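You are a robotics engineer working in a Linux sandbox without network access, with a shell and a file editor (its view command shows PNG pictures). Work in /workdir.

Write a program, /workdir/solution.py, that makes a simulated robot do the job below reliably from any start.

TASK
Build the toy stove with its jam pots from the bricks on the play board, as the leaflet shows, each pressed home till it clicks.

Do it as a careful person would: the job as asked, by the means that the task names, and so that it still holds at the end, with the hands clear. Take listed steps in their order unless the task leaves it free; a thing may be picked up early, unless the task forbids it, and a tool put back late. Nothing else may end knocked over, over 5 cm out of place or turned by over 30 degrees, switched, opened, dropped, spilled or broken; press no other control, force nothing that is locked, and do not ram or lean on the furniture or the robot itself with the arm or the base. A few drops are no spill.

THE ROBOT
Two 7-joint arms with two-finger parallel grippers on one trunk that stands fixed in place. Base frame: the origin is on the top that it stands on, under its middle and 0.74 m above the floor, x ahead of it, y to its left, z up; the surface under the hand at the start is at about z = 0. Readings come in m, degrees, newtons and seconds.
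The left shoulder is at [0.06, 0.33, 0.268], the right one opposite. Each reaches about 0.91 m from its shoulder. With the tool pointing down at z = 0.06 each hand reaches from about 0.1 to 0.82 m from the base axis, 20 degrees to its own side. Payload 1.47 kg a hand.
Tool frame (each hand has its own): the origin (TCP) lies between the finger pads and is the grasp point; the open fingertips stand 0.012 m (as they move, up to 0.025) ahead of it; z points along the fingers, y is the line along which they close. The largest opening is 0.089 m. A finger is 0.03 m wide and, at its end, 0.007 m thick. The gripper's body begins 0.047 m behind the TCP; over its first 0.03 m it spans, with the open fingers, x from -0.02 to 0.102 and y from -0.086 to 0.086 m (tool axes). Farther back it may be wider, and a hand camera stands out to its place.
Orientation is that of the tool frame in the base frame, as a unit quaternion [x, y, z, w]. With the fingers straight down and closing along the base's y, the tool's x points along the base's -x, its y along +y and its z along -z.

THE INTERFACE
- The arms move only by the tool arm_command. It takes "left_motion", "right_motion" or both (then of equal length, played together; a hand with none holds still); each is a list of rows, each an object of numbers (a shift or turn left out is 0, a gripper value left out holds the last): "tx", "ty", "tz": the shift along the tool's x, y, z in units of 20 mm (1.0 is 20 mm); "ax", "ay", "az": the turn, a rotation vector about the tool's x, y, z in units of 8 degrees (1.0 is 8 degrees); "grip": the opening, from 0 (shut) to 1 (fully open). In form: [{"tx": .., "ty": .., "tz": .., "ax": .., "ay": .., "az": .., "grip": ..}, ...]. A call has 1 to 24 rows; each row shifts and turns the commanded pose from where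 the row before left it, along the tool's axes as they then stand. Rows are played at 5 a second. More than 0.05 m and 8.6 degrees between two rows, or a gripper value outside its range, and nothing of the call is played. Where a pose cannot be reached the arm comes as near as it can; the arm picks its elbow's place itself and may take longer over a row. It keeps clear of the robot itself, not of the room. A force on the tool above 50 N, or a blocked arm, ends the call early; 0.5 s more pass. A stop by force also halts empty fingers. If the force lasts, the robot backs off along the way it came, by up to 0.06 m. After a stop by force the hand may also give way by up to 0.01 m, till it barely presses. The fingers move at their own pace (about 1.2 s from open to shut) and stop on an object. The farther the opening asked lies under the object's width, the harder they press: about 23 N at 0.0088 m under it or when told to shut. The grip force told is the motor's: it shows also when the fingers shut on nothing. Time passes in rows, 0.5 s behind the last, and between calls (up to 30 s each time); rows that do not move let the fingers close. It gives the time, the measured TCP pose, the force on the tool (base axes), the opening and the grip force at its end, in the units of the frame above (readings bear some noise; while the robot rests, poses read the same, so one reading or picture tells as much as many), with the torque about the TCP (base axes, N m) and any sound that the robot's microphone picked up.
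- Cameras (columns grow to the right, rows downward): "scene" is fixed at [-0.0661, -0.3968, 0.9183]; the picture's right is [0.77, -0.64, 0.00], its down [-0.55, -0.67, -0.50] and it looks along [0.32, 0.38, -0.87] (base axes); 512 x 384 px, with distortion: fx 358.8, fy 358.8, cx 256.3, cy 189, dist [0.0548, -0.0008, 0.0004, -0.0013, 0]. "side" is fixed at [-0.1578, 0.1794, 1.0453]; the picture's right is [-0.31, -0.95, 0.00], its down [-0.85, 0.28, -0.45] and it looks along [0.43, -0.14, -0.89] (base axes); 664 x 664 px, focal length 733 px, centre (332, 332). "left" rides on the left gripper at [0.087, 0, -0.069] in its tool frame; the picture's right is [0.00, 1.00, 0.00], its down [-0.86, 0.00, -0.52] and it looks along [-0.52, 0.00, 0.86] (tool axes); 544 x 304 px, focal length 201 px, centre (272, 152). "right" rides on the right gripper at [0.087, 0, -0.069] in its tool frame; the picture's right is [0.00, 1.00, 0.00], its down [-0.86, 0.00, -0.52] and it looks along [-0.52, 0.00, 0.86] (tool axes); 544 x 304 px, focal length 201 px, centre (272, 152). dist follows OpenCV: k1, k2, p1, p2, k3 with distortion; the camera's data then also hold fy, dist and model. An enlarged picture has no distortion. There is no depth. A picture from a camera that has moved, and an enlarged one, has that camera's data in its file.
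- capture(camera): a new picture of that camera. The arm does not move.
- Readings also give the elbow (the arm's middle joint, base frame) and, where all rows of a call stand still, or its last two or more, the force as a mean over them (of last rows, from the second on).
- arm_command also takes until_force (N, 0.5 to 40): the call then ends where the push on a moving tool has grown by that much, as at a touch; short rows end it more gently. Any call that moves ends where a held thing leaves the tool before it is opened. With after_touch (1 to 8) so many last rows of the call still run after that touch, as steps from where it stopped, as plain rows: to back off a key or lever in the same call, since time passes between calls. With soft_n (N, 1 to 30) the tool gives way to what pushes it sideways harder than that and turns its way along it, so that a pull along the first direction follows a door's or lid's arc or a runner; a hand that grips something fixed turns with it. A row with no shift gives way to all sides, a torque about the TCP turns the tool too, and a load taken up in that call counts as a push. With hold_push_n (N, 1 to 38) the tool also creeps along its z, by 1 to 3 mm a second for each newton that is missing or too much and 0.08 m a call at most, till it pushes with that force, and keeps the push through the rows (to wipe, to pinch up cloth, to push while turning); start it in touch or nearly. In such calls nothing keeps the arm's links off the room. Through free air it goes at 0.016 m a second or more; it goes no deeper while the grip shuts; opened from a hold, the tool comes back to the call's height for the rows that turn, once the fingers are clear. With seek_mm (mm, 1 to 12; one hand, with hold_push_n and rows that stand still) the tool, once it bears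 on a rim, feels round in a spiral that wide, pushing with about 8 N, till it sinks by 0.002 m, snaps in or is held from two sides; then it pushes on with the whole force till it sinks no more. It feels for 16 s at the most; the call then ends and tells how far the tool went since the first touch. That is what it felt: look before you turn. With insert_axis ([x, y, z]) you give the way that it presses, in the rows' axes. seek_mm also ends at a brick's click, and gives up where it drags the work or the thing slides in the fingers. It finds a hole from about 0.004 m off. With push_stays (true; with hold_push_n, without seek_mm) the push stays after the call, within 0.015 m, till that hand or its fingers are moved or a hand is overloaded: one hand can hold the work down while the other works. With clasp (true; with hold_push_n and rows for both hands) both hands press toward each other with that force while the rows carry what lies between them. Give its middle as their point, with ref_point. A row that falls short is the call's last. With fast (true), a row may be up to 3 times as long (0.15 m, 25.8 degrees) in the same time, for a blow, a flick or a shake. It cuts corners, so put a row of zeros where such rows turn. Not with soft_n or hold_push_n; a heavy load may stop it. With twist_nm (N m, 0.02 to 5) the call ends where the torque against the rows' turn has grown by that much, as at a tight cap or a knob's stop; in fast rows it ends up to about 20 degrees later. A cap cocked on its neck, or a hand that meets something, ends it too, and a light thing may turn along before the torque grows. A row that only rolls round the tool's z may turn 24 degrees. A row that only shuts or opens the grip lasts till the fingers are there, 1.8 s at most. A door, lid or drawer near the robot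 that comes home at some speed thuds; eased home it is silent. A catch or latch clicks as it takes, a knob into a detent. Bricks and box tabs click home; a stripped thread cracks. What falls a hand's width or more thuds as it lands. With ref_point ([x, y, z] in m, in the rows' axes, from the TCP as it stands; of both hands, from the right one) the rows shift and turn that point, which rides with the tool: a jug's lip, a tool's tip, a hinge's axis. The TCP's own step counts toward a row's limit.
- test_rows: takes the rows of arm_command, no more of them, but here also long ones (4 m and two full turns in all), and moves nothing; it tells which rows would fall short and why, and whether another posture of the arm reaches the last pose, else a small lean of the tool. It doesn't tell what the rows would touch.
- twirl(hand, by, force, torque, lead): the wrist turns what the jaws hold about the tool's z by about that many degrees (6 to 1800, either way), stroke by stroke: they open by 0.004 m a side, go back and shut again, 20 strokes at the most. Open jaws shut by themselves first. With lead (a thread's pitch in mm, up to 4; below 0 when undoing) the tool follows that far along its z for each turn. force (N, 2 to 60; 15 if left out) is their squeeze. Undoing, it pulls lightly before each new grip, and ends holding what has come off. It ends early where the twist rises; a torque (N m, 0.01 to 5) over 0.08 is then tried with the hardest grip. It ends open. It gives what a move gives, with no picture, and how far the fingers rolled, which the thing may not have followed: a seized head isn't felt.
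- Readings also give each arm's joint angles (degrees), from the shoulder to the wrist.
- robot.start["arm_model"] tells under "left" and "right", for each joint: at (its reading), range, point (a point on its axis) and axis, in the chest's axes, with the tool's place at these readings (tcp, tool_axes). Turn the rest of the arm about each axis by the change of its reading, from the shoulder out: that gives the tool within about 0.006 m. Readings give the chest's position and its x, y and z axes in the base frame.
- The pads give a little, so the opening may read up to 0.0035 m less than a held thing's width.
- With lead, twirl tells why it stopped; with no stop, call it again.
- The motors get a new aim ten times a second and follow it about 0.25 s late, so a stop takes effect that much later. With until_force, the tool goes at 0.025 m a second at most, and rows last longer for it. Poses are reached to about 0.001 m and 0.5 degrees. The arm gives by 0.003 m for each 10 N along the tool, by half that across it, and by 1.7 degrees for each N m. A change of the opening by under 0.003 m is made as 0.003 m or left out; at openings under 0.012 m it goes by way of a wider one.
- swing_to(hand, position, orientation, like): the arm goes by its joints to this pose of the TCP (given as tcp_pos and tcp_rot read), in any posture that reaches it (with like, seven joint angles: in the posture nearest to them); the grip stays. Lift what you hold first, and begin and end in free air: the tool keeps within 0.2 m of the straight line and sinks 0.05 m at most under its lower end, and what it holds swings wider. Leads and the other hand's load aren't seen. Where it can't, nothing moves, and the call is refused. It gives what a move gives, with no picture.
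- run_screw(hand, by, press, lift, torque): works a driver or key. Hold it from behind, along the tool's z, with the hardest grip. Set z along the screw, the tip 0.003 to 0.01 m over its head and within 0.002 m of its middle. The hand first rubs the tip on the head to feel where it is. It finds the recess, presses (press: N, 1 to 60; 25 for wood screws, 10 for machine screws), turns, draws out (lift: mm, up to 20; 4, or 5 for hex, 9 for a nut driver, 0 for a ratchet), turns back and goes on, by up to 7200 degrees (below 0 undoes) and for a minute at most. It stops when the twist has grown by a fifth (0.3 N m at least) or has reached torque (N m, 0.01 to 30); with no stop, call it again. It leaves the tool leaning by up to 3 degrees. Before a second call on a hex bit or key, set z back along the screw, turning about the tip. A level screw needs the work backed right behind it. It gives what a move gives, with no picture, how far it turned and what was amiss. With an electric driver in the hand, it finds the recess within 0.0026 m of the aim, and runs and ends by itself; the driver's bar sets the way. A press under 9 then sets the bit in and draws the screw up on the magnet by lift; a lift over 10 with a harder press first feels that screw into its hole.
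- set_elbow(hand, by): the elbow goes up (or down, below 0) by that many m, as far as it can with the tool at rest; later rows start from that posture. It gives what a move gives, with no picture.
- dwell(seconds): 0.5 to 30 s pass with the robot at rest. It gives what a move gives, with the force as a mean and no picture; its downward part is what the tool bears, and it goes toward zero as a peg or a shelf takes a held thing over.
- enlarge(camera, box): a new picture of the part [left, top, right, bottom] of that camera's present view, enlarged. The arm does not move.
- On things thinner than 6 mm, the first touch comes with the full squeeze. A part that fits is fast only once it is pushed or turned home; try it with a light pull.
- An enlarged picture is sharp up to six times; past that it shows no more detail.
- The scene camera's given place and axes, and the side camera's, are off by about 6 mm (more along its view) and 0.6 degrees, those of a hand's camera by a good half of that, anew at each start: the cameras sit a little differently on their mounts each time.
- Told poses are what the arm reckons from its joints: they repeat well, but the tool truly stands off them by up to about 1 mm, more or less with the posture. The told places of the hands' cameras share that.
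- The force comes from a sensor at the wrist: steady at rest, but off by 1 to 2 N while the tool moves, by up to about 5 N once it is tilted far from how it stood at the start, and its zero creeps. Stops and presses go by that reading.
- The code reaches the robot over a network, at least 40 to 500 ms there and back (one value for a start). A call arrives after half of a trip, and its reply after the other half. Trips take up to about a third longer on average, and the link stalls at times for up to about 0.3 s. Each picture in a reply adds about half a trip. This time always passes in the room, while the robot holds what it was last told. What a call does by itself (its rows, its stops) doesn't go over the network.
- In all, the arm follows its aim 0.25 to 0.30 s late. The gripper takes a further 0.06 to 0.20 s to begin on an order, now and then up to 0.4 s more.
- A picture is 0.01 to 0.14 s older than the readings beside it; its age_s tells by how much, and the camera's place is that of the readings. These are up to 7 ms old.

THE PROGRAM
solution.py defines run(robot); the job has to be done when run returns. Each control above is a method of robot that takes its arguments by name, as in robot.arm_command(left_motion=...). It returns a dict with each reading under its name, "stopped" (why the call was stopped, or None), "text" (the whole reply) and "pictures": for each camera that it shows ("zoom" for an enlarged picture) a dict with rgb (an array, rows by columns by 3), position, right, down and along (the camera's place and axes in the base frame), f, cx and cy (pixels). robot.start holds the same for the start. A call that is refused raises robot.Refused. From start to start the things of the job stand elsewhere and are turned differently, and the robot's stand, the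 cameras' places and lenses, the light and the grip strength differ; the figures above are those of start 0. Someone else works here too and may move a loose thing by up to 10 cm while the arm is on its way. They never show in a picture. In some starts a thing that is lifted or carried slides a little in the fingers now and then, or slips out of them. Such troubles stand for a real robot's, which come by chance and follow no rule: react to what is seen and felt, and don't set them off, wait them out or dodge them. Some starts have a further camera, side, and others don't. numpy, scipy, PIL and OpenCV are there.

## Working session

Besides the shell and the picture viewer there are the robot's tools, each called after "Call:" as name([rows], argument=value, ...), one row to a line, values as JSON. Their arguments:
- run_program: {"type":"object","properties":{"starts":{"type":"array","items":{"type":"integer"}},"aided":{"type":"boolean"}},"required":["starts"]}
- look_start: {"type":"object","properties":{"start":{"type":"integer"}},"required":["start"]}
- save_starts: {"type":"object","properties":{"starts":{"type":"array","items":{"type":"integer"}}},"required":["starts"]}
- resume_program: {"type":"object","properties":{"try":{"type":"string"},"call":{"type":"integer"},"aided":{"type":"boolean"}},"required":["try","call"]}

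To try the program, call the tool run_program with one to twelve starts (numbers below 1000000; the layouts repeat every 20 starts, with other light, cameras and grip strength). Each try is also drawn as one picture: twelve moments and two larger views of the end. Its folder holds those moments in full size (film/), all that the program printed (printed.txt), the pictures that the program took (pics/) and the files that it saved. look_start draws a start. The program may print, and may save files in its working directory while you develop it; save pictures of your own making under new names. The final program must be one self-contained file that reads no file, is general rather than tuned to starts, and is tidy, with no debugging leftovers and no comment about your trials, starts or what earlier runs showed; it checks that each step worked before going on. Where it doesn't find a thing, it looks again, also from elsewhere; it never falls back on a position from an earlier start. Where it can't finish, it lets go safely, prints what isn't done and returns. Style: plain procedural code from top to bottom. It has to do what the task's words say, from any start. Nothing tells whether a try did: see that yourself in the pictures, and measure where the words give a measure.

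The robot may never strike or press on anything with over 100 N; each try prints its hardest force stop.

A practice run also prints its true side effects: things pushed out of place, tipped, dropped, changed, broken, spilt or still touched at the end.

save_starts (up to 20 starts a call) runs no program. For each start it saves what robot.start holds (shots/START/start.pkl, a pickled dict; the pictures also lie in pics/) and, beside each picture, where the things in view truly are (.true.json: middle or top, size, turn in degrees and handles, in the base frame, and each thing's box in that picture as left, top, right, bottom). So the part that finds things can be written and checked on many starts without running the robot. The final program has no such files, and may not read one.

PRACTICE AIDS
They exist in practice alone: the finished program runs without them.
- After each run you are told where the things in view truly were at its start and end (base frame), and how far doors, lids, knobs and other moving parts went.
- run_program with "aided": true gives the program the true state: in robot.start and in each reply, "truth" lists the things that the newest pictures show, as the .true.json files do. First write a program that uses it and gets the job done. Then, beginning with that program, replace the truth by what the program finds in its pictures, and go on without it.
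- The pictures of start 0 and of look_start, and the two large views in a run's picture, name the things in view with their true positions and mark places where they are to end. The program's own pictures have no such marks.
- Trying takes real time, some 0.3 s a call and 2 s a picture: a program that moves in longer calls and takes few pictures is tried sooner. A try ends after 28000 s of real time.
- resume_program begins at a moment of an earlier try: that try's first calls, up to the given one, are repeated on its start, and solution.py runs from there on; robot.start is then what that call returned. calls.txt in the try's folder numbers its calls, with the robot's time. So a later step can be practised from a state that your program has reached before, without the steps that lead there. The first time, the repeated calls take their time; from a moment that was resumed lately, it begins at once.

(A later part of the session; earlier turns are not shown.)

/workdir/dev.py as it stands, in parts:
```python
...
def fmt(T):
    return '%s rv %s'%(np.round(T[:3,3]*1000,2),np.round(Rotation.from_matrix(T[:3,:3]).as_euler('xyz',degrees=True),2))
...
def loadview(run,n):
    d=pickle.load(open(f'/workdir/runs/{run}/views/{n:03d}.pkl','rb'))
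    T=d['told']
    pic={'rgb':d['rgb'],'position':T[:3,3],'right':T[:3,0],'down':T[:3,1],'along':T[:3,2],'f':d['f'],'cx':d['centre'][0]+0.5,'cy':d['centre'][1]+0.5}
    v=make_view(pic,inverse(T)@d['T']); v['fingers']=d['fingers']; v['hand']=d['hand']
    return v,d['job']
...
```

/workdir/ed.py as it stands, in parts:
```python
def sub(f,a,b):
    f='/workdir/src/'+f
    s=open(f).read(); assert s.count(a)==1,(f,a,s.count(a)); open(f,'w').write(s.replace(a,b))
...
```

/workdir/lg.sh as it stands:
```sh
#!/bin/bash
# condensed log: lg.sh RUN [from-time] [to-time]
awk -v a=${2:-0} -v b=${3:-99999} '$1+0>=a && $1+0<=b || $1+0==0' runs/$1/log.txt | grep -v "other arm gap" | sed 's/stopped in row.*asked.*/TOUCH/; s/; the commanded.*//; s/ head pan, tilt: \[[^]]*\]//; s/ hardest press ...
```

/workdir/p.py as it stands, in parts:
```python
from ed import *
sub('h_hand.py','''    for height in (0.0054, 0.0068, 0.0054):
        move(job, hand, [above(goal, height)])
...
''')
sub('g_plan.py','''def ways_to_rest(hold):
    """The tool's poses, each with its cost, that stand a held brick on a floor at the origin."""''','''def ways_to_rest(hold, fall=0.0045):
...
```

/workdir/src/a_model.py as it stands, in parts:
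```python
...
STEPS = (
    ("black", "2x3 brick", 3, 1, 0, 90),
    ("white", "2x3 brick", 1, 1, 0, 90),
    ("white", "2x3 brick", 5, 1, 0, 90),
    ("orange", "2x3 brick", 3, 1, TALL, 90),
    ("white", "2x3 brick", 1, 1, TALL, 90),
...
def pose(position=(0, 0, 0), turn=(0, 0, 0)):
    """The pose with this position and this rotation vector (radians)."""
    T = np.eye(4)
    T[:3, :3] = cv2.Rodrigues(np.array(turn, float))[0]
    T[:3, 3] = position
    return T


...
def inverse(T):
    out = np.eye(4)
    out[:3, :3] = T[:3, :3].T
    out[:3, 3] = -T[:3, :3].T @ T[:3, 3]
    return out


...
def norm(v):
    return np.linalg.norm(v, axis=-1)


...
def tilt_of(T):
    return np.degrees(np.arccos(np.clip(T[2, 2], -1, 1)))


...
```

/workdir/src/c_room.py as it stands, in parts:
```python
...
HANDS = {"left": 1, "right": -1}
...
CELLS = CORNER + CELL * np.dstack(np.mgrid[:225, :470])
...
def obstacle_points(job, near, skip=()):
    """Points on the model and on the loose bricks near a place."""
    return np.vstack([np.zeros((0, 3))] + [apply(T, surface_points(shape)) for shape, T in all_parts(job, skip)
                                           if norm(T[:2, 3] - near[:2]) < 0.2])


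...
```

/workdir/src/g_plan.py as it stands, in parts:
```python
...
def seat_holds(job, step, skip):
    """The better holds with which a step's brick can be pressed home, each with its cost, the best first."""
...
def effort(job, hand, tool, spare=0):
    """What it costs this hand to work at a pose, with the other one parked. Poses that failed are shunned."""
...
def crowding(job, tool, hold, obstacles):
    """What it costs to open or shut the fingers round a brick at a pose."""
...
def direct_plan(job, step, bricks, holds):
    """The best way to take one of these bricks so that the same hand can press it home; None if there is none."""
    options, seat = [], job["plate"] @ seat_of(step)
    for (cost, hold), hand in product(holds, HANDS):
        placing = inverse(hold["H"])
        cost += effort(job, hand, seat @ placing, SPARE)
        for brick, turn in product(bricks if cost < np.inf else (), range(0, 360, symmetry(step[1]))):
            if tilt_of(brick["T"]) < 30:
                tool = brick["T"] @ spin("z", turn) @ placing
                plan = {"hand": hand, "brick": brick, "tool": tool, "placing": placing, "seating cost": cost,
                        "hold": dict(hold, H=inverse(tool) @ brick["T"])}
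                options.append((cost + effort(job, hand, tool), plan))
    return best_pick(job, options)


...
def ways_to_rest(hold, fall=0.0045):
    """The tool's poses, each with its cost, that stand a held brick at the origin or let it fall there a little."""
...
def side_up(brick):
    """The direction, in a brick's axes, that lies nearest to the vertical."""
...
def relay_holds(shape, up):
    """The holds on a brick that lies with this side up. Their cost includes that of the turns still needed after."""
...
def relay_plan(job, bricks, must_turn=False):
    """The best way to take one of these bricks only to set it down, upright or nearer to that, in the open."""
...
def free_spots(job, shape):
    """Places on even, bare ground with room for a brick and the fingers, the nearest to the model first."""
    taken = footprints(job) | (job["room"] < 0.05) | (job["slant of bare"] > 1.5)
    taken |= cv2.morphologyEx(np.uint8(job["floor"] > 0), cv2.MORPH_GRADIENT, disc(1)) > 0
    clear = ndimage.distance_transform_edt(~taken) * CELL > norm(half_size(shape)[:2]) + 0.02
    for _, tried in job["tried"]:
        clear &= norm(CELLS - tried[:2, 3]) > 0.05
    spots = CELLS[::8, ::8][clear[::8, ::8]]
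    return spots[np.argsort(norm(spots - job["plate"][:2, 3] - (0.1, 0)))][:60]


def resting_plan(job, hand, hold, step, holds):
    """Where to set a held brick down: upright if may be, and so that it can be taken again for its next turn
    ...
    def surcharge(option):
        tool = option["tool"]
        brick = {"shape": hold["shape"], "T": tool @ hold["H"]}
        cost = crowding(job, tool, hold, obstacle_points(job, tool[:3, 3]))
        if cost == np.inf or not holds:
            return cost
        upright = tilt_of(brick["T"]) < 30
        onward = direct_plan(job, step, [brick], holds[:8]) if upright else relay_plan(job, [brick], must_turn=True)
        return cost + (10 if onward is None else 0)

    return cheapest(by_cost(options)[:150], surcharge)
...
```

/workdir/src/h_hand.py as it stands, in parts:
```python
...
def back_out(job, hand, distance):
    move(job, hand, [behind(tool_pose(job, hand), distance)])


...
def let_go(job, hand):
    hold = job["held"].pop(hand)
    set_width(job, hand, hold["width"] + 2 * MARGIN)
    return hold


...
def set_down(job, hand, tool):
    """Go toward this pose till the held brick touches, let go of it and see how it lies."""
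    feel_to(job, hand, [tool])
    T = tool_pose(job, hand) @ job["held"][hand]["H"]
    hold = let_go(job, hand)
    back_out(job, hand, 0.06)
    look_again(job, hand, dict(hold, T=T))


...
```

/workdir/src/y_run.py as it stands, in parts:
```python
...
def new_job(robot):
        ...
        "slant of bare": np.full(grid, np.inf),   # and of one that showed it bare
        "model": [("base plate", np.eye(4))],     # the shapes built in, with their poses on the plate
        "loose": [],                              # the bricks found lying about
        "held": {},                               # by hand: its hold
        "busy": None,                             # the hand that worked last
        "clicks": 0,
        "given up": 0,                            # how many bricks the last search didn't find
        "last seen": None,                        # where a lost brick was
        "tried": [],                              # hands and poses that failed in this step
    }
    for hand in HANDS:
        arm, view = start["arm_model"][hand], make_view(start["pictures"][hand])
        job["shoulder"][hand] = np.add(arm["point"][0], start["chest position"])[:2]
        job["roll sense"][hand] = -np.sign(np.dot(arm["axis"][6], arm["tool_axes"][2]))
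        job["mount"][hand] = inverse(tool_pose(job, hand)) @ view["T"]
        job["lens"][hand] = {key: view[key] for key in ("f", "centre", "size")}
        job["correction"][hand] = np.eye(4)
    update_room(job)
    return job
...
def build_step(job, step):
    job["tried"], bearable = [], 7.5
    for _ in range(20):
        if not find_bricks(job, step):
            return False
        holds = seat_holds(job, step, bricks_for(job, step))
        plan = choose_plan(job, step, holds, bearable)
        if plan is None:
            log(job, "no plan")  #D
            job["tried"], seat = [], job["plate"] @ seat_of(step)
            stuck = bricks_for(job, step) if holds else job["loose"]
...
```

```bash
cd /workdir && W=210 ./lg.sh 036_start91 955 1200 | grep -v elbow | cut -c1-210 | head -190
```

```text
 955.5 > l 3 [217.7 178.4 156.5] yaw -174.8 lean 10.1 F [0.6, 0.3, -0.7] w 39.6 0
 955.5 picture 117 left zoom 2.1
 955.5 plate [228.9 209.6 6.1] [ -0.1 0. -88.1] q 0.74 outline 0.000
 955.5 proud [-0. -0. -0.4] [0.4 0.2 0.1] q 0.69
 955.5 STEP 14 ('yellow', '1x2 brick', 3, 3, 0.064, 0)
 955.5 plan left RELAY yellow cost 4.43 tool [181.2 408.7 39.4] [180. 24. 13.3] H [ 4.3 0. 34.6] [180. 24. 0.]
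 960.9 > l 11 [204.2 413.6 94. ] yaw -166.6 lean 24.6 F [0.6, 0.2, -0.6] w 23.8 0
 962.0 lifted [-0.041 0.337 0.548] off 0.047 [ -6. -29. -20. 165. -14. 68. 0.]
 962.0 picture 118 left zoom 3.6
 962.0 found yellow 1x2 brick [171.2 406.5 6. ] [ 0. 0. 13.4] raw z 6.5 m 0.90 [ 1.19 1.79 0.25 -0.91]
 962.0 again [-0.1 0.1 0. ] [0. 0. 0.1]
 964.0 > l 2 [197.4 412.5 75.7] yaw -166.5 lean 23.8 F [0.6, 0.3, -0.6] w 23.8 0
 966.9 > l 10 {'until_force': 6} [181. 408.8 40. ] yaw -166.6 lean 24.2 F [0.7, 0.1, -0.5] w 23.8 0
 968.6 > l 1 [181. 408.8 39.9] yaw -166.6 lean 24.2 F [0.7, 0.0, -0.5] w 15.5 28
 969.9 > l 2 [193.5 412.1 69.2] yaw -166.6 lean 24.3 F [0.7, 0.3, -0.7] w 15.5 28
 971.4 > l 3 [219.4 418.2 130.8] yaw -166.6 lean 24.2 F [0.6, 0.3, -0.7] w 15.5 28
 971.4 picture 119 left zoom 3.2
 971.4 hold [ 0.7 -0.2 0.2] [-0.2 -0.1 0.1] q 0.82 H [ 5.3 0. 34.6] [-180. 24.3 -0.1]
 975.8 > l 12 [342.3 215.3 65. ] yaw 149.9 lean 24.1 F [0.7, 0.2, -0.5] w 15.5 28
 975.8 picture 120 left zoom 3.2
 975.8 hold [-0.5 0.5 0.3] [ 0.1 -0.2 -0. ] q 0.72 H [ 4.8 -0.5 34.5] [-179.9 24.4 -0.1]
 978.6 > l 7 {'until_force': 6} [342.3 214.9 39.7] yaw 150.0 lean 24.2 F [0.5, 0.2, -0.3] w 15.5 28
 980.1 > l 1 [342.5 214.7 39.5] yaw 150.0 lean 24.4 F [0.6, 0.3, -0.5] w 23.8 0
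 981.6 > l 3 [364.2 202. 94.2] yaw 150.0 lean 24.4 F [0.8, 0.5, -0.6] w 23.8 0
 981.6 picture 121 left zoom 3.6
 981.6 found yellow 1x2 brick [334.1 220.3 6. ] [ 0. 0. -30.] raw z 6.2 m 0.85 [ 1.4 1.86 0.37 -0.96]
 981.6 plan left direct yellow cost 4.31 tool [333.5 220.7 43.7] [180. 10. -30.] H [ 7.2 0. 37. ] [180. 10. -0.]
 985.0 > l 6 [342.2 216.3 102.1] yaw 149.9 lean 10.3 F [0.5, 0.1, -0.5] w 23.8 0
 985.0 picture 122 left zoom 3.5
 985.0 found yellow 1x2 brick [334.3 220.8 6. ] [ 0. 0. -30.4] raw z 6.2 m 0.71 [ 1.63 1.96 0.42 -1.06]
 985.0 again [-0.1 0.5 0. ] [ 0. 0. -0.4]
 987.0 > l 2 [340. 217.4 83.1] yaw 150.0 lean 9.8 F [0.5, 0.2, -0.6] w 23.8 0
 989.9 > l 10 {'until_force': 6} [333.7 220.6 43.5] yaw 149.4 lean 9.8 F [0.6, 0.3, -0.3] w 23.8 0
 991.3 > l 1 [333.6 220.5 43.5] yaw 149.4 lean 9.7 F [0.3, 0.3, -0.4] w 15.5 28
 992.6 > l 2 [337.6 217.6 73.3] yaw 149.4 lean 9.8 F [0.7, 0.4, -0.7] w 15.5 27
 995.2 > l 11 [272. 211.4 153.8] yaw 110.9 lean 9.1 F [0.8, 0.2, -0.3] w 0.0 22 heard: thud stopped in row 8 (left hand): the held thing left the tool
 996.5 > l 2 [272. 211.4 153.8] yaw 110.9 lean 9.1 F [0.9, 0.2, -0.6] w 0.0 23
 996.5 LOST
 997.8 > l 2 [271.9 211.4 153.8] yaw 110.9 lean 9.1 F [0.9, 0.1, -0.5] w 0.0 23
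1001.6 > l 10 [399.9 209. 250.4] yaw -179.9 lean 0.1 F [0.8, 0.2, -0.8] w 88.6 0
1001.6 picture 123 left zoom 1.0
1001.6 picture 124 left zoom 4.1
1001.6 identify [326. 163. 14.] | 1x2 brick m0.69 q0.72 h0.00 o0.08 t180 | 1x2 brick m0.52 q0.64 h0.00 o0.32 t0 | 1x2 brick m0.51 q0.64 h0.00 o0.32 t0
1001.6 found yellow 1x2 brick [330.5 164. 29.5] [179.9 0.4 126.2] raw z 28.0 m 0.69 [ 0.98 1.67 0.19 -1.96]
1001.6 plan right RELAY yellow cost 35.39 tool [338.9 152.5 39.7] [-179.9 34.6 -53.8] H [-5.9 -0. 16.5] [ 0. -35. 180.]
1011.5 > l 13 [300.6 548.2 249.6] yaw -137.9 lean 0.1 F [0.7, 0.4, -0.6] w 88.6 0
1012.8 lifted [-0.046 0.304 0.545] off 0.052 [-22. -31. -17. 141. -9. 70. 8.]
1017.5 > r 17 [358.5 125.2 89.2] yaw 126.3 lean 34.6 F [0.3, 0.1, 0.3] w 23.8 0
1017.5 picture 125 right zoom 3.5
1017.5 found yellow 1x2 brick [330.2 162.7 29.5] [179.8 -0.1 126.2] raw z 28.8 m 0.71 [ 1.17 1.7 0.29 -1.62]
1017.5 again [-0.8 -1. 0.1] [-0.1 0.5 -0.1]
1019.5 > r 2 [351.9 132.2 71.9] yaw 126.1 lean 35.2 F [0.1, 0.1, 0.1] w 23.8 0
1022.4 > r 10 {'until_force': 6} [339.1 150.9 40.3] yaw 126.1 lean 35.2 F [0.2, 0.3, 0.7] w 23.8 0
1024.0 > r 1 [339.2 150.6 40.4] yaw 126.0 lean 35.2 F [0.3, 0.3, 0.8] w 15.5 28
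1025.3 > r 2 [342.6 145.6 69.6] yaw 126.0 lean 35.2 F [0.2, 0.1, 0.5] w 15.5 28
1026.8 > r 3 [349.8 135.4 129.4] yaw 126.1 lean 35.2 F [0.0, 0.5, 0.3] w 15.5 28
1026.8 picture 126 right zoom 3.2
1026.8 hold [ 2.9 -0.6 0.6] [-0.3 -0.4 0.7] q 0.76 H [-7.9 0.8 19.6] [ -0.8 -35.5 -179.3]
1032.3 > r 24 [341.3 154.7 144.4] yaw -157.3 lean 43.1 F [0.3, 0.8, 0.0] w 0.0 21 heard: thud stopped in row 12 (right hand): the held thing left the tool
1032.3 LOST
1033.6 > r 2 [341.1 153.1 149.9] yaw -157.4 lean 43.2 F [0.3, 0.8, 0.2] w 0.0 22
1039.8 > r 21 [199.8 88.4 249.6] yaw 0.1 lean 0.2 F [-0.6, -0.8, 0.7] w 88.9 0
1039.8 picture 127 right zoom 1.0
1039.8 picture 128 right zoom 3.5
1039.8 identify [ 186. -276. 14.] | round plate m-0.35 q0.22 h0.00 o0.68 t88 | round plate m-0.50 q0.17 h0.37 o0.42 t21 | round plate m-0.63 q0.15 h0.46 o0.51 t0
1039.8 picture 129 right zoom 2.3
1039.8 on model [191. 169. 53.] s 0.094 | 1x2 brick m-0.72 q0.52 h0.00 o0.59 [173.1 169. 40.8] [64.8 58. 70.1]
1039.8 on model [202. 220. 80.] s 0.083 | 1x2 brick m-0.92 q0.41 h0.00 o0.83 [200.6 200.8 94.7] [ 120.6 -59. -118.9]
1072.4 > r 24 [200.3 87.9 249.4] yaw -168.7 lean 0.2 F [-0.6, -0.7, 0.6] w 88.9 0
1075.1 > r 9 [199.8 88.2 249.7] yaw 135.0 lean 0.3 F [-0.9, -0.7, 0.6] w 88.9 0
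1075.1 picture 130 right zoom 1.0
1075.1 picture 131 right zoom 3.2
1075.1 identify [422. 228. 14.] | 1x2 brick m0.72 q0.82 h0.00 o0.26 t90 | 1x2 brick m0.27 q0.53 h0.00 o0.64 t17 | 1x2 brick m0.22 q0.52 h0.00 o0.73 t6
1075.1 found yellow 1x2 brick [417.3 219.6 13.8] [ 89.7 -0.1 142.7] raw z 13.7 m 0.72 [ 2.91 3.39 1.1 -1.47]
1075.1 plan left RELAY yellow cost 32.18 tool [424.3 228.9 35.3] [-179.9 -0.3 52.7] H [-11.7 0. 21.5] [-90. 0. -90.]
1084.9 > r 13 [ 298.9 -123.7 248.8] yaw -140.2 lean 0.4 F [-0.4, -1.0, 0.6] w 88.9 0
1089.2 > l 15 [424.4 228.1 94.7] yaw -127.1 lean 0.2 F [0.4, 0.5, -0.6] w 40.0 0
1089.2 picture 132 left zoom 3.5
1089.2 found yellow 1x2 brick [418.2 218.9 14.1] [ 90.9 -0. 142.4] raw z 14.1 m 0.45 [ 0.96 1.18 0.15 -1.07]
1089.2 again [-1.2 0.3 0. ] [ 1.2 -0.2 -0.1]
1091.5 > l 2 [425.7 230.6 75.5] yaw -127.5 lean 0.8 F [0.5, 0.3, -0.4] w 40.0 0
1094.4 > l 10 {'until_force': 6} [425.7 227.9 35.4] yaw -127.5 lean 0.8 F [0.6, 0.2, -0.6] w 40.0 0
1095.9 > l 1 [425.5 228.2 34.7] yaw -127.5 lean 0.8 F [0.2, 0.4, -0.6] w 31.7 28
1097.1 > l 2 [426.3 228.3 66. ] yaw -127.6 lean 1.0 F [0.3, 0.4, -0.9] w 31.7 28
1098.5 > l 3 [425.9 229.2 129.6] yaw -127.6 lean 1.0 F [0.5, 0.3, -1.0] w 31.7 28
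1098.5 picture 133 left zoom 3.1
1098.5 hold [-0.8 1.5 0. ] [-0.5 0.5 -1. ] q 0.89 H [-11.3 0.3 20. ] [-90.4 -1. -90.5]
1105.8 > l 24 [336.4 250. 145.6] yaw 67.3 lean 1.0 F [0.4, 0.5, -0.6] w 31.7 28
1107.4 > l 4 [334.1 251. 59. ] yaw 59.9 lean 1.1 F [0.3, 0.4, -0.6] w 31.7 28
1107.4 picture 134 left zoom 3.1
1107.4 hold [ 0.9 -0.4 -0.6] [-0.2 -0.5 1. ] q 0.85 H [-12. -0.5 20.4] [-90.6 0. -89.9]
1110.4 > l 7 {'until_force': 6} [331.8 250.1 34.3] yaw 60.5 lean 0.7 F [0.4, 0.1, -0.1] w 31.7 28 TOUCH
1111.8 > l 1 [331.8 250.1 34.2] yaw 60.5 lean 0.7 F [0.7, 0.4, -0.6] w 40.0 0
1113.3 > l 3 [331.2 250.1 94.5] yaw 60.6 lean 0.7 F [0.5, 0.5, -0.9] w 40.0 0
1113.3 picture 135 left zoom 3.5
1113.3 found yellow 1x2 brick [338.7 261.1 14.5] [ 92. -0.1 -29.2] raw z 14.5 m 0.65 [ 2.93 3.08 1.06 -0.5 ]
1113.3 plan left RELAY yellow cost 32.08 tool [332.5 250.2 35.5] [-179.9 2. -119.2] H [-11.7 0. 21.5] [-90. 0. -90.]
1117.2 > l 6 [330.9 248.4 95.4] yaw 60.5 lean 1.7 F [0.6, 0.3, -0.5] w 40.0 0
1117.2 picture 136 left zoom 3.5
1117.2 found yellow 1x2 brick [338.5 260.6 14.4] [ 91.9 -0.2 -29.3] raw z 14.4 m 0.68 [ 2.87 3.04 1.03 -0.51]
1117.2 again [ 0.1 -0. 0.4] [-0.2 -0.1 0.1]
1119.5 > l 2 [332.1 248.6 74.9] yaw 60.8 lean 2.0 F [0.6, 0.5, -0.5] w 40.0 0
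1122.3 > l 10 {'until_force': 6} [333.1 250.2 35.5] yaw 60.9 lean 1.9 F [0.7, 0.6, -0.6] w 40.0 0
1123.8 > l 1 [333. 250.1 35.7] yaw 60.8 lean 1.9 F [0.5, 0.4, -0.7] w 31.7 28
1125.1 > l 2 [332.4 249.8 66.1] yaw 60.9 lean 1.9 F [0.5, 0.6, -1.0] w 31.7 28
1126.6 > l 3 [330.9 247.7 129.7] yaw 60.9 lean 1.9 F [0.5, 0.4, -0.8] w 31.7 28
1126.6 picture 137 left zoom 3.1
1126.6 hold [ 0.8 -0.4 0. ] [-1.9 0.2 0.7] q 0.90 H [-11. -0.3 21.8] [-91.9 0.5 -90. ]
1129.6 > l 5 [332.4 250.4 60.1] yaw 59.8 lean 2.0 F [0.7, 0.2, -0.5] w 31.7 28
1129.6 picture 138 left zoom 3.1
1129.6 hold [-0.4 0. -0.3] [ 0.1 0.4 -0.5] q 0.86 H [-11.4 0. 21.8] [-91.7 0. -90.4]
1132.5 > l 7 {'until_force': 6} [332.6 249. 35.8] yaw 59.7 lean 1.9 F [0.7, 0.5, -0.5] w 31.7 28
1134.3 > l 1 [332.6 249.1 35.8] yaw 59.7 lean 1.9 F [0.7, 0.5, -0.5] w 40.0 0
1135.8 > l 3 [331.7 247.9 95.6] yaw 59.7 lean 2.1 F [0.5, 0.4, -0.9] w 40.0 0
1135.8 picture 139 left zoom 3.5
1135.8 found yellow 1x2 brick [338.9 259.5 14.6] [ 92.1 -0.4 -30.1] raw z 14.5 m 0.64 [ 2.89 3.05 1.04 -0.5 ]
1135.8 plan left RELAY yellow cost 32.08 tool [332.5 248.7 35.6] [-179.6 2.1 -120.1] H [-11.7 0. 21.5] [-90. 0. -90.]
1139.6 > l 6 [330.2 247. 95.3] yaw 59.7 lean 1.6 F [0.7, 0.3, -0.5] w 40.0 0
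1139.6 picture 140 left zoom 3.5
1139.6 found yellow 1x2 brick [339.3 259.6 14.4] [ 91.8 -0.2 -30. ] raw z 14.4 m 0.68 [ 2.98 3.15 1.09 -0.5 ]
1139.6 again [ 0.3 -0.2 -0.3] [-0.3 0.1 -0.2]
1141.9 > l 2 [333.1 247.9 75.4] yaw 59.7 lean 2.2 F [0.7, 0.4, -0.6] w 40.0 0
1144.8 > l 10 {'until_force': 6} [332.7 248.4 36.3] yaw 60.3 lean 2.1 F [0.4, 0.3, -0.6] w 40.0 0
1146.5 > l 1 [332.9 248.4 36.4] yaw 60.3 lean 1.6 F [0.7, 0.4, -0.4] w 31.7 28
1147.7 > l 2 [332.4 247.9 65.4] yaw 60.3 lean 1.7 F [0.6, 0.4, -0.9] w 31.7 28
1149.2 > l 3 [331. 246.1 129.3] yaw 60.3 lean 1.7 F [0.2, 0.2, -0.8] w 31.7 28
1149.2 picture 141 left zoom 3.2
1149.2 hold [0.7 0.7 0.4] [-1.3 -0.2 1.3] q 0.86 H [-11.8 -0.7 21.6] [-91.5 1.2 -89.5]
1152.2 > l 5 [332.5 249.5 59.8] yaw 59.8 lean 2.2 F [0.7, 0.7, -0.5] w 31.7 28
1152.2 picture 142 left zoom 3.1
1152.2 hold [ 0.1 -0.3 -0.1] [-0.1 -0.2 0. ] q 0.84 H [-11.9 -0.9 22. ] [-91.6 1.3 -89.4]
1155.0 > l 7 {'until_force': 6} [332.9 250. 36.2] yaw 60.3 lean 1.8 F [0.7, 0.5, 0.0] w 31.7 28
1156.3 > l 1 [333. 249.9 36.1] yaw 60.3 lean 2.1 F [0.5, 0.6, -0.4] w 38.9 0
1157.8 > l 3 [332.8 248.6 95.8] yaw 60.3 lean 2.1 F [0.1, 0.4, -0.6] w 38.9 0
1157.8 picture 143 left zoom 3.5
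1157.8 found yellow 1x2 brick [339.6 261.1 14.5] [ 91.9 -0.2 -29.8] raw z 14.4 m 0.66 [ 2.89 3.07 1.04 -0.51]
1157.8 plan left RELAY yellow cost 32.08 tool [333.3 250.4 35.5] [-179.8 1.9 -119.8] H [-11.7 0. 21.5] [-90. 0. -90.]
1161.5 > l 6 [332. 248.5 95.5] yaw 60.3 lean 1.8 F [0.6, 0.4, -0.4] w 38.9 0
1161.5 picture 144 left zoom 3.5
1161.5 found yellow 1x2 brick [339. 261.3 14.4] [ 91.9 -0. -29.6] raw z 14.1 m 0.70 [ 2.91 3.09 1.05 -0.49]
1161.5 again [-0.6 -0. 0.1] [ 0. 0.2 -0.2]
1163.7 > l 2 [332.7 248.8 75.3] yaw 60.3 lean 1.8 F [0.5, 0.3, -0.6] w 38.9 0
1166.6 > l 10 {'until_force': 6} [332.1 250.9 35.5] yaw 60.3 lean 1.8 F [0.5, 0.5, -0.8] w 38.9 0
1168.1 > l 1 [332.4 250.8 35.8] yaw 60.3 lean 2.3 F [0.4, 0.3, -0.2] w 31.7 28
1169.4 > l 2 [332.4 250.3 65.7] yaw 60.3 lean 2.0 F [0.7, 0.3, -0.8] w 31.7 28
1170.8 > l 3 [330.5 248.4 129.6] yaw 60.3 lean 2.0 F [0.6, 0.6, -0.8] w 31.7 28
1170.8 picture 145 left zoom 3.1
1170.8 hold [-0.2 -0.6 0.2] [-2.2 -0.3 -0.4] q 0.88 H [-11.5 -0.6 22.1] [-92.1 -0.4 -89.8]
1173.8 > l 5 [331.8 249.6 60.8] yaw 60.3 lean 2.1 F [0.6, 0.5, -0.5] w 31.7 28
1173.8 picture 146 left zoom 3.1
1173.8 hold [ 0.1 0. -0.2] [ 0. -0.2 0.1] q 0.84 H [-11.7 -0.7 22.1] [-92.1 -0.4 -89.6]
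1176.6 > l 7 {'until_force': 6} [332.7 249.5 35.8] yaw 60.3 lean 2.0 F [0.3, 0.0, -0.1] w 31.7 28
1178.0 > l 1 [332.7 249.6 35.7] yaw 60.3 lean 2.0 F [0.6, 0.5, -0.7] w 38.9 0
1179.5 > l 3 [331. 248. 95.6] yaw 60.3 lean 2.1 F [0.7, 0.8, -0.4] w 38.9 0
1179.5 picture 147 left zoom 3.5
1179.5 found yellow 1x2 brick [339.3 260.2 14.4] [ 92.1 0. -29.6] raw z 14.4 m 0.70 [ 2.93 3.1 1.07 -0.5 ]
1179.5 plan left RELAY yellow cost 32.08 tool [333.2 249.3 35.5] [ 180. 2.1 -119.6] H [-11.7 0. 21.5] [-90. 0. -90.]
1183.1 > l 6 [331.7 248.1 95.6] yaw 60.3 lean 2.2 F [0.5, 0.5, -0.7] w 38.9 0
1183.1 picture 148 left zoom 3.5
1183.1 found yellow 1x2 brick [339.7 260.4 14.5] [ 91.8 -0.4 -29.7] raw z 14.5 m 0.69 [ 2.93 3.1 1.06 -0.5 ]
1183.1 again [ 0.2 0. -0.4] [-0.3 -0.1 0.5]
1185.2 > l 2 [332.5 248.1 75.7] yaw 60.3 lean 1.8 F [0.5, 0.5, -0.5] w 38.9 0
1188.1 > l 10 {'until_force': 6} [334.2 249.8 34.5] yaw 60.4 lean 1.9 F [0.7, 0.4, -0.8] w 38.9 0
1189.5 > l 1 [334.2 249.8 34.5] yaw 60.3 lean 1.8 F [0.6, 0.3, -0.7] w 31.7 27
1190.8 > l 2 [334.1 249.2 65.6] yaw 60.3 lean 1.8 F [0.6, 0.4, -0.8] w 31.7 28
1192.2 > l 3 [332.2 247.4 130.5] yaw 60.4 lean 1.9 F [0.6, 0.4, -0.8] w 31.7 28
1192.2 picture 149 left zoom 3.1
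1192.2 hold [ 1.1 -0.4 0.9] [-1.6 -0.3 0.4] q 0.86 H [-10.4 -0.6 20.8] [-91.6 0.6 -89.6]
1195.5 > l 5 [332.9 251.2 58.7] yaw 59.7 lean 1.5 F [0.4, 0.5, -1.0] w 31.7 28
1195.5 picture 150 left zoom 3.1
1195.5 hold [-0.2 0.5 -0.2] [ 0. 0.2 -0.2] q 0.85 H [-10.6 -0.4 20.3] [-91.6 0.4 -89.7]
1198.4 > l 7 {'until_force': 6} [333.8 250.5 34.4] yaw 59.9 lean 2.0 F [0.8, 0.3, 0.3] w 31.7 28
```

```bash
cd /workdir && cat > t12.py <<'EOF'
from dev import *
import dev
job=pickle.load(open('runs/036_start91/job14.pkl','rb'))
v,j=loadview('036_start91',138); job.update(j)
step=STEPS[13]; job['tried']=[]
holds=seat_holds(job,step,[])
print('holds',len(holds),[round(c,1) for c,_ in holds[:8]])
hand='left'
H=pose((-0.0114,0,0.0218))@pose(turn=Rotation.from_euler('xyz',[-91.7,0,-90.4],degrees=True).as_rotvec())
hold={'shape':step[1],'H':H,'width':0.0315,'colour':'yellow'}
print([(round(c,1),fmt(t)) for c,t in ways_to_rest(hold)])
t=time.time(); rp=resting_plan(job,hand,hold,step,holds); print('rest',rp['cost'],fmt(rp['tool']),time.time()-t)
brick={'shape':step[1],'colour':'yellow','T':rp['tool']@H}
print(fmt(brick['T']),side_up(brick))
p=relay_plan(job,[brick],True); print(p and (p['cost'],p['hand'],fmt(p['tool'])))
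p=relay_plan(job,[brick]); print(p and (p['cost'],p['hand'],fmt(p['tool'])))
for c,h in relay_holds(step[1],side_up(brick)):
    if c<30:
        tool=brick['T']@inverse(h['H'])
        print('%.1f'%c,fmt(tool),[round(effort(job,hd,tool),1) for hd in HANDS],round(crowding(job,tool,h,obstacle_points(job,tool[:3,3])),1))
print(free_spots(job,step[1]).round(2).tolist())
EOF
python3 t12.py
```

```text
holds 24 [np.float64(4.0), np.float64(4.0), np.float64(4.1), np.float64(4.1), np.float64(4.2), np.float64(4.2), np.float64(4.3), np.float64(4.3)]
[(30, '[-2.44  0.06 29.2 ] rv [179.99   1.7  180.  ]')]
rest 30.046348407404206 [332.72 217.92  35.2 ] rv [ 179.99    1.7  -120.  ] 0.6578266620635986
[338.74 228.35  13.75] rv [ 90.    0.  -29.6] (np.float64(0.0), np.float64(1.0), np.float64(0.0))
(np.float64(10.800677976993244), 'left', '[325.94 205.81  36.18] rv [ 180.    35.  -119.6]')
(np.float64(10.800677976993244), 'left', '[325.94 205.81  36.18] rv [ 180.    35.  -119.6]')
6.6 [325.94 205.81  36.18] rv [ 180.    35.  -119.6] [np.float64(2.4), inf] 1.8
6.6 [323.96 202.33  36.18] rv [ 180.    35.  -119.6] [np.float64(2.5), inf] 2.8
6.8 [324.31 202.94  35.41] rv [-180.    45.  -119.6] [inf, inf] inf
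7.3 [325.94 205.81  39.38] rv [ 180.    35.  -119.6] [np.float64(2.4), inf] 1.3
7.6 [324.31 202.94  38.61] rv [-180.    45.  -119.6] [inf, inf] inf
7.8 [322.94 200.52  33.78] rv [ 180.    55.  -119.6] [inf, inf] inf
7.8 [322.94 200.52  33.78] rv [180.  -55.   60.4] [np.float64(inf), 0.1] inf
8.4 [324.91 204.    33.78] rv [ 180.    55.  -119.6] [inf, inf] inf
8.4 [324.91 204.    33.78] rv [180.  -55.   60.4] [np.float64(inf), 0.1] inf
8.4 [322.33 199.46  35.41] rv [-180.    45.  -119.6] [inf, inf] inf
8.4 [323.96 202.33  39.38] rv [ 180.    35.  -119.6] [np.float64(2.5), inf] 2.1
8.5 [321.99 198.85  36.18] rv [ 180.    35.  -119.6] [np.float64(2.7), inf] inf
8.6 [322.94 200.52  36.98] rv [ 180.    55.  -119.6] [inf, inf] inf
8.6 [322.94 200.52  36.98] rv [180.  -55.   60.4] [np.float64(inf), 0.1] inf
8.9 [326.28 206.41  35.41] rv [-180.    45.  -119.6] [inf, inf] inf
8.9 [324.91 204.    36.98] rv [ 180.    55.  -119.6] [inf, inf] inf
8.9 [324.91 204.    36.98] rv [180.  -55.   60.4] [np.float64(inf), 0.1] inf
9.3 [326.28 206.41  38.61] rv [-180.    45.  -119.6] [inf, inf] inf
9.9 [325.94 205.81  42.88] rv [ 180.    35.  -119.6] [np.float64(2.4), inf] 0.3
10.3 [320.96 197.05  33.78] rv [ 180.    55.  -119.6] [inf, inf] inf
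10.3 [320.96 197.05  33.78] rv [180.  -55.   60.4] [np.float64(inf), 0.1] inf
10.4 [324.31 202.94  42.11] rv [-180.    45.  -119.6] [inf, inf] inf
10.5 [324.91 204.    40.48] rv [ 180.    55.  -119.6] [inf, inf] inf
10.5 [324.91 204.    40.48] rv [180.  -55.   60.4] [np.float64(inf), 0.1] inf
10.7 [322.94 200.52  40.48] rv [ 180.    55.  -119.6] [inf, inf] inf
10.7 [322.94 200.52  40.48] rv [180.  -55.   60.4] [np.float64(inf), 0.1] inf
10.7 [326.28 206.41  42.11] rv [-180.    45.  -119.6] [inf, inf] inf
[[0.33, 0.22], [0.33, 0.19], [0.37, 0.22], [0.33, 0.25], [0.37, 0.19], [0.33, 0.16], [0.37, 0.25], [0.37, 0.16], [0.4, 0.22], [0.4, 0.19], [0.33, 0.28], [0.4, 0.25], [0.37, 0.28], [0.33, 0.12], [0.4, 0.16], [0.37, 0.12], [0.4, 0.28], [0.33, 0.32], [0.3, 0.32], [0.4, 0.12], [0.37, 0.32], [0.33, 0.09], [0.3, 0.09], [0.27, 0.32], [0.37, 0.09], [0.4, 0.32], [0.27, 0.09], [0.4, 0.09], [0.33, 0.35], [0.24, 0.32], [0.3, 0.35], [0.37, 0.35], [0.24, 0.09], [0.33, 0.06], [0.27, 0.35], [0.3, 0.06], [0.37, 0.06], [0.4, 0.35], [0.21, 0.32], [0.4, 0.06], [0.24, 0.35], [0.21, 0.09], [0.33, 0.38], [0.3, 0.38], [0.37, 0.38], [0.27, 0.38], [0.33, 0.03], [0.3, 0.03], [0.4, 0.38], [0.21, 0.35], [0.37, 0.03], [0.21, 0.06], [0.4, 0.03], [0.33, 0.41], [0.3, 0.41], [0.37, 0.41], [0.27, 0.41], [0.33, -0.0], [0.4, 0.41], [0.3, -0.0]]
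```

View /workdir/runs/036_start91/film.png

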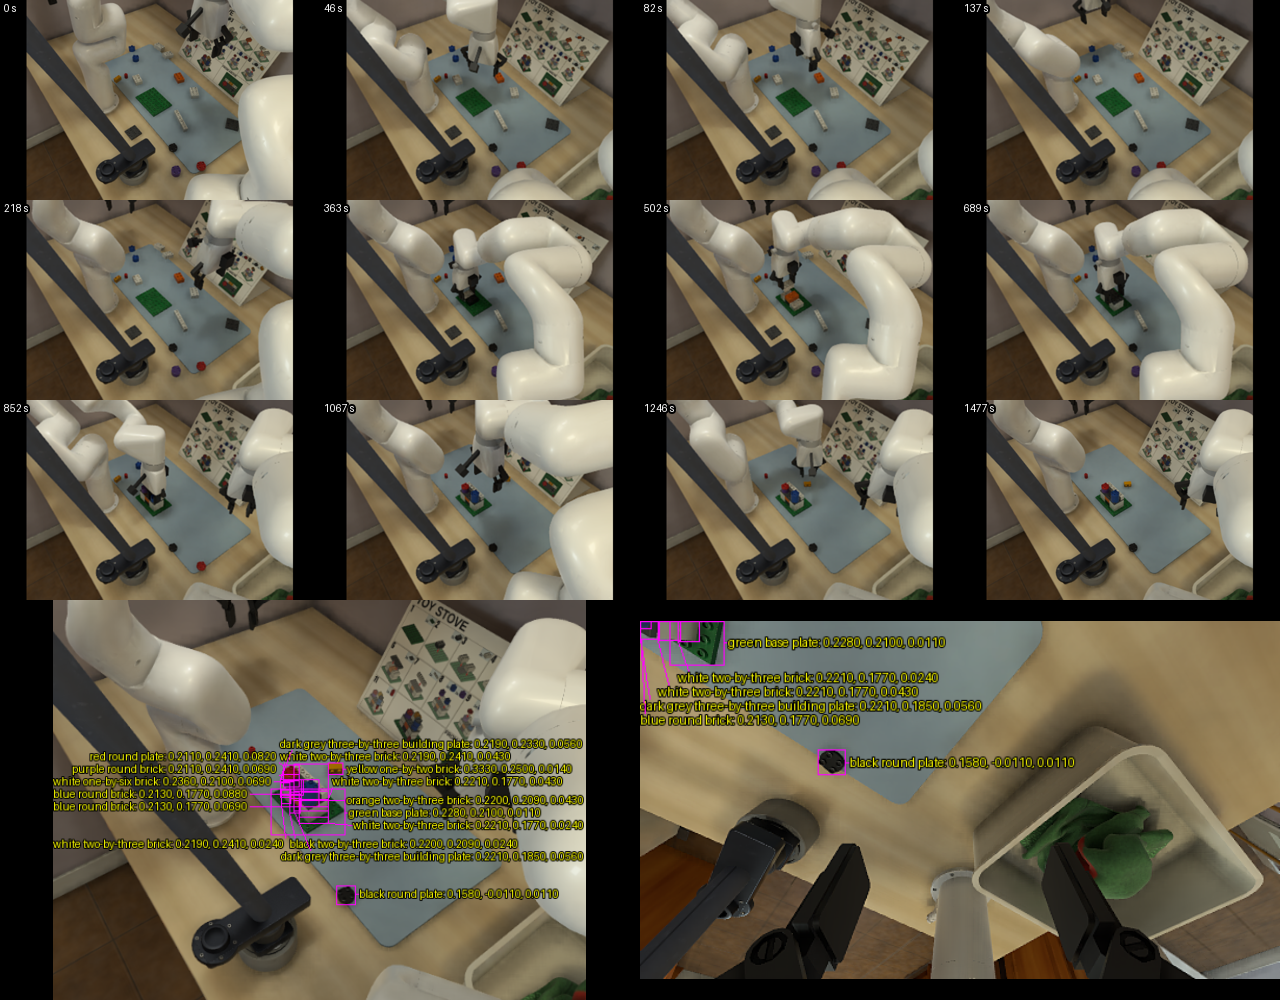

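```bash
cd /workdir && cat > /tmp/e.py <<'EOF'
import sys; sys.path.insert(0,'/workdir')
from ed import *
sub('g_plan.py','''        upright = tilt_of(brick["T"]) < 30
        onward = direct_plan(job, step, [brick], holds[:8]) if upright else relay_plan(job, [brick], must_turn=True)
        return cost + (10 if onward is None else 0)
''','''        if tilt_of(brick["T"]) < 30:
            return cost + (0 if direct_plan(job, step, [brick], holds[:8]) else 10)
        turn = relay_plan(job, [brick], must_turn=True)
        return cost + (min(turn["cost"] - relay_holds(hold["shape"], side_up(brick))[0][0], 8) if turn else 10)
''')
sub('g_plan.py','''    """Places on even, bare ground with room for a brick and the fingers, the nearest to the model first."""
''','''    """Places on even, bare ground with room for a brick and the fingers, the nearest to the model first.
    Those that were tried or used in this step are left out."""
''')
sub('g_plan.py','''    for _, tried in job["tried"]:
        clear &= norm(CELLS - tried[:2, 3]) > 0.05
''','''    for place in [T[:2, 3] for _, T in job["tried"]] + job["used"]:
        clear &= norm(CELLS - place) > 0.05
''')
sub('h_hand.py','''    hold = let_go(job, hand)
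    back_out(job, hand, 0.06)
''','''    job["used"].append(T[:2, 3])
    hold = let_go(job, hand)
    back_out(job, hand, 0.06)
''')
sub('y_run.py','''    job["tried"], bearable = [], 7.5
''','''    job["tried"], job["used"], bearable = [], [], 7.5
''')
sub('y_run.py','''# hands and poses that failed in this step
''','''# hands and poses that failed in this step
        "used": [],                               # places where a brick was set down in this step
''')
EOF
python3 /tmp/e.py && sed -i "s/job\['tried'\]=\[\]/job['tried']=[]; job['used']=[]/" t12.py && python3 t12.py | head -12; cat e5.py; cat exp.sh; grep -n "" runs/036_start91/calls.txt | awk '/ 1113\.| 1111\.| 1001\./' | cut -c1-150
```

```text
holds 24 [np.float64(4.0), np.float64(4.0), np.float64(4.1), np.float64(4.1), np.float64(4.2), np.float64(4.2), np.float64(4.3), np.float64(4.3)]
[(30, '[-2.44  0.06 29.2 ] rv [179.99   1.7  180.  ]')]
rest 30.046348407404206 [335.28 222.08  35.2 ] rv [179.99   1.7   60.  ] 0.7684686183929443
[329.26 211.65  13.75] rv [ 90.   -0.  150.4] (np.float64(0.0), np.float64(1.0), np.float64(0.0))
(np.float64(6.573498455043602), 'left', '[342.06 234.19  36.18] rv [180.   35.   60.4]')
(np.float64(6.573498455043602), 'left', '[342.06 234.19  36.18] rv [180.   35.   60.4]')
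6.6 [342.06 234.19  36.18] rv [180.   35.   60.4] [0.0, np.float64(inf)] 0
6.6 [344.04 237.67  36.18] rv [180.   35.   60.4] [0.0, np.float64(inf)] 0
6.8 [343.69 237.06  35.41] rv [180.   45.   60.4] [0.0, np.float64(inf)] inf
7.3 [342.06 234.19  39.38] rv [180.   35.   60.4] [0.0, np.float64(inf)] 0
7.6 [343.69 237.06  38.61] rv [180.   45.   60.4] [0.0, np.float64(inf)] 0
7.8 [345.06 239.48  33.78] rv [180.   55.   60.4] [0.0, inf] inf

def _run(robot):
    job = pickle.load(open("/workdir/runs/031_start51/job02.pkl", "rb")); job.update(robot=robot, read=robot.start, busy="right")
    sweep(job, "right", downward((0.33, -0.2, 0.25), 180))
    sweep(job, "left", job["parking"]["left"]); lift_elbow(job, "left")
    print("left elbow", job["read"]["left_elbow"])
    S = job["shoulder"]["left"]
    for bearing in (-25, -45):
        way = np.array([np.cos(np.radians(bearing)), np.sin(np.radians(bearing))])
        for roll in (50, 80, 110, 140, 170, 200, 230, 260, 290, 320):
            p = S + 0.28 * way
            yaw = heading(p - job["shoulder"]["right"]) + roll
            if not sweep(job, "right", downward((*p, 0.2), yaw)): print("no sweep", roll); continue
            out = []
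            for z in (0.05, 0.11, 0.16):
                poses = [tool_pose(job, "right")] + [downward((*(S + r * way), z), yaw) for r in [0.28] + list(np.arange(0.24, 0.095, -0.01))]
                rows = [row_between(a, b) for a, b in zip(poses, poses[1:])]
                text = robot.test_rows(right_motion=rows)["text"]
                m = re.search(r"\(row (\d+): ([^;]*)", text)
                if m:
                    k = int(m.group(1)); T = poses[k]
                    out.append("z%.2f r%.2f gap%.0f %s" % (z, norm(T[:2, 3] - S), 1000 * gap_to_other_arm(job, "right", T), m.group(2)[-14:]))
                else: out.append("z%.2f free" % z)
            print("bearing", bearing, "roll", roll, "yaw %.0f" % wrap(yaw), *out, sep=" | ")
#!/bin/bash
# usage: exp.sh body.py  -> solution.py = sources + body (body defines run)
cat src/*.py "$1" > solution.py
595:595 1001.6 s arm_command
639:639 1111.8 s arm_command
640:640 1113.3 s arm_command
641:641 1113.7 s enlarge
```

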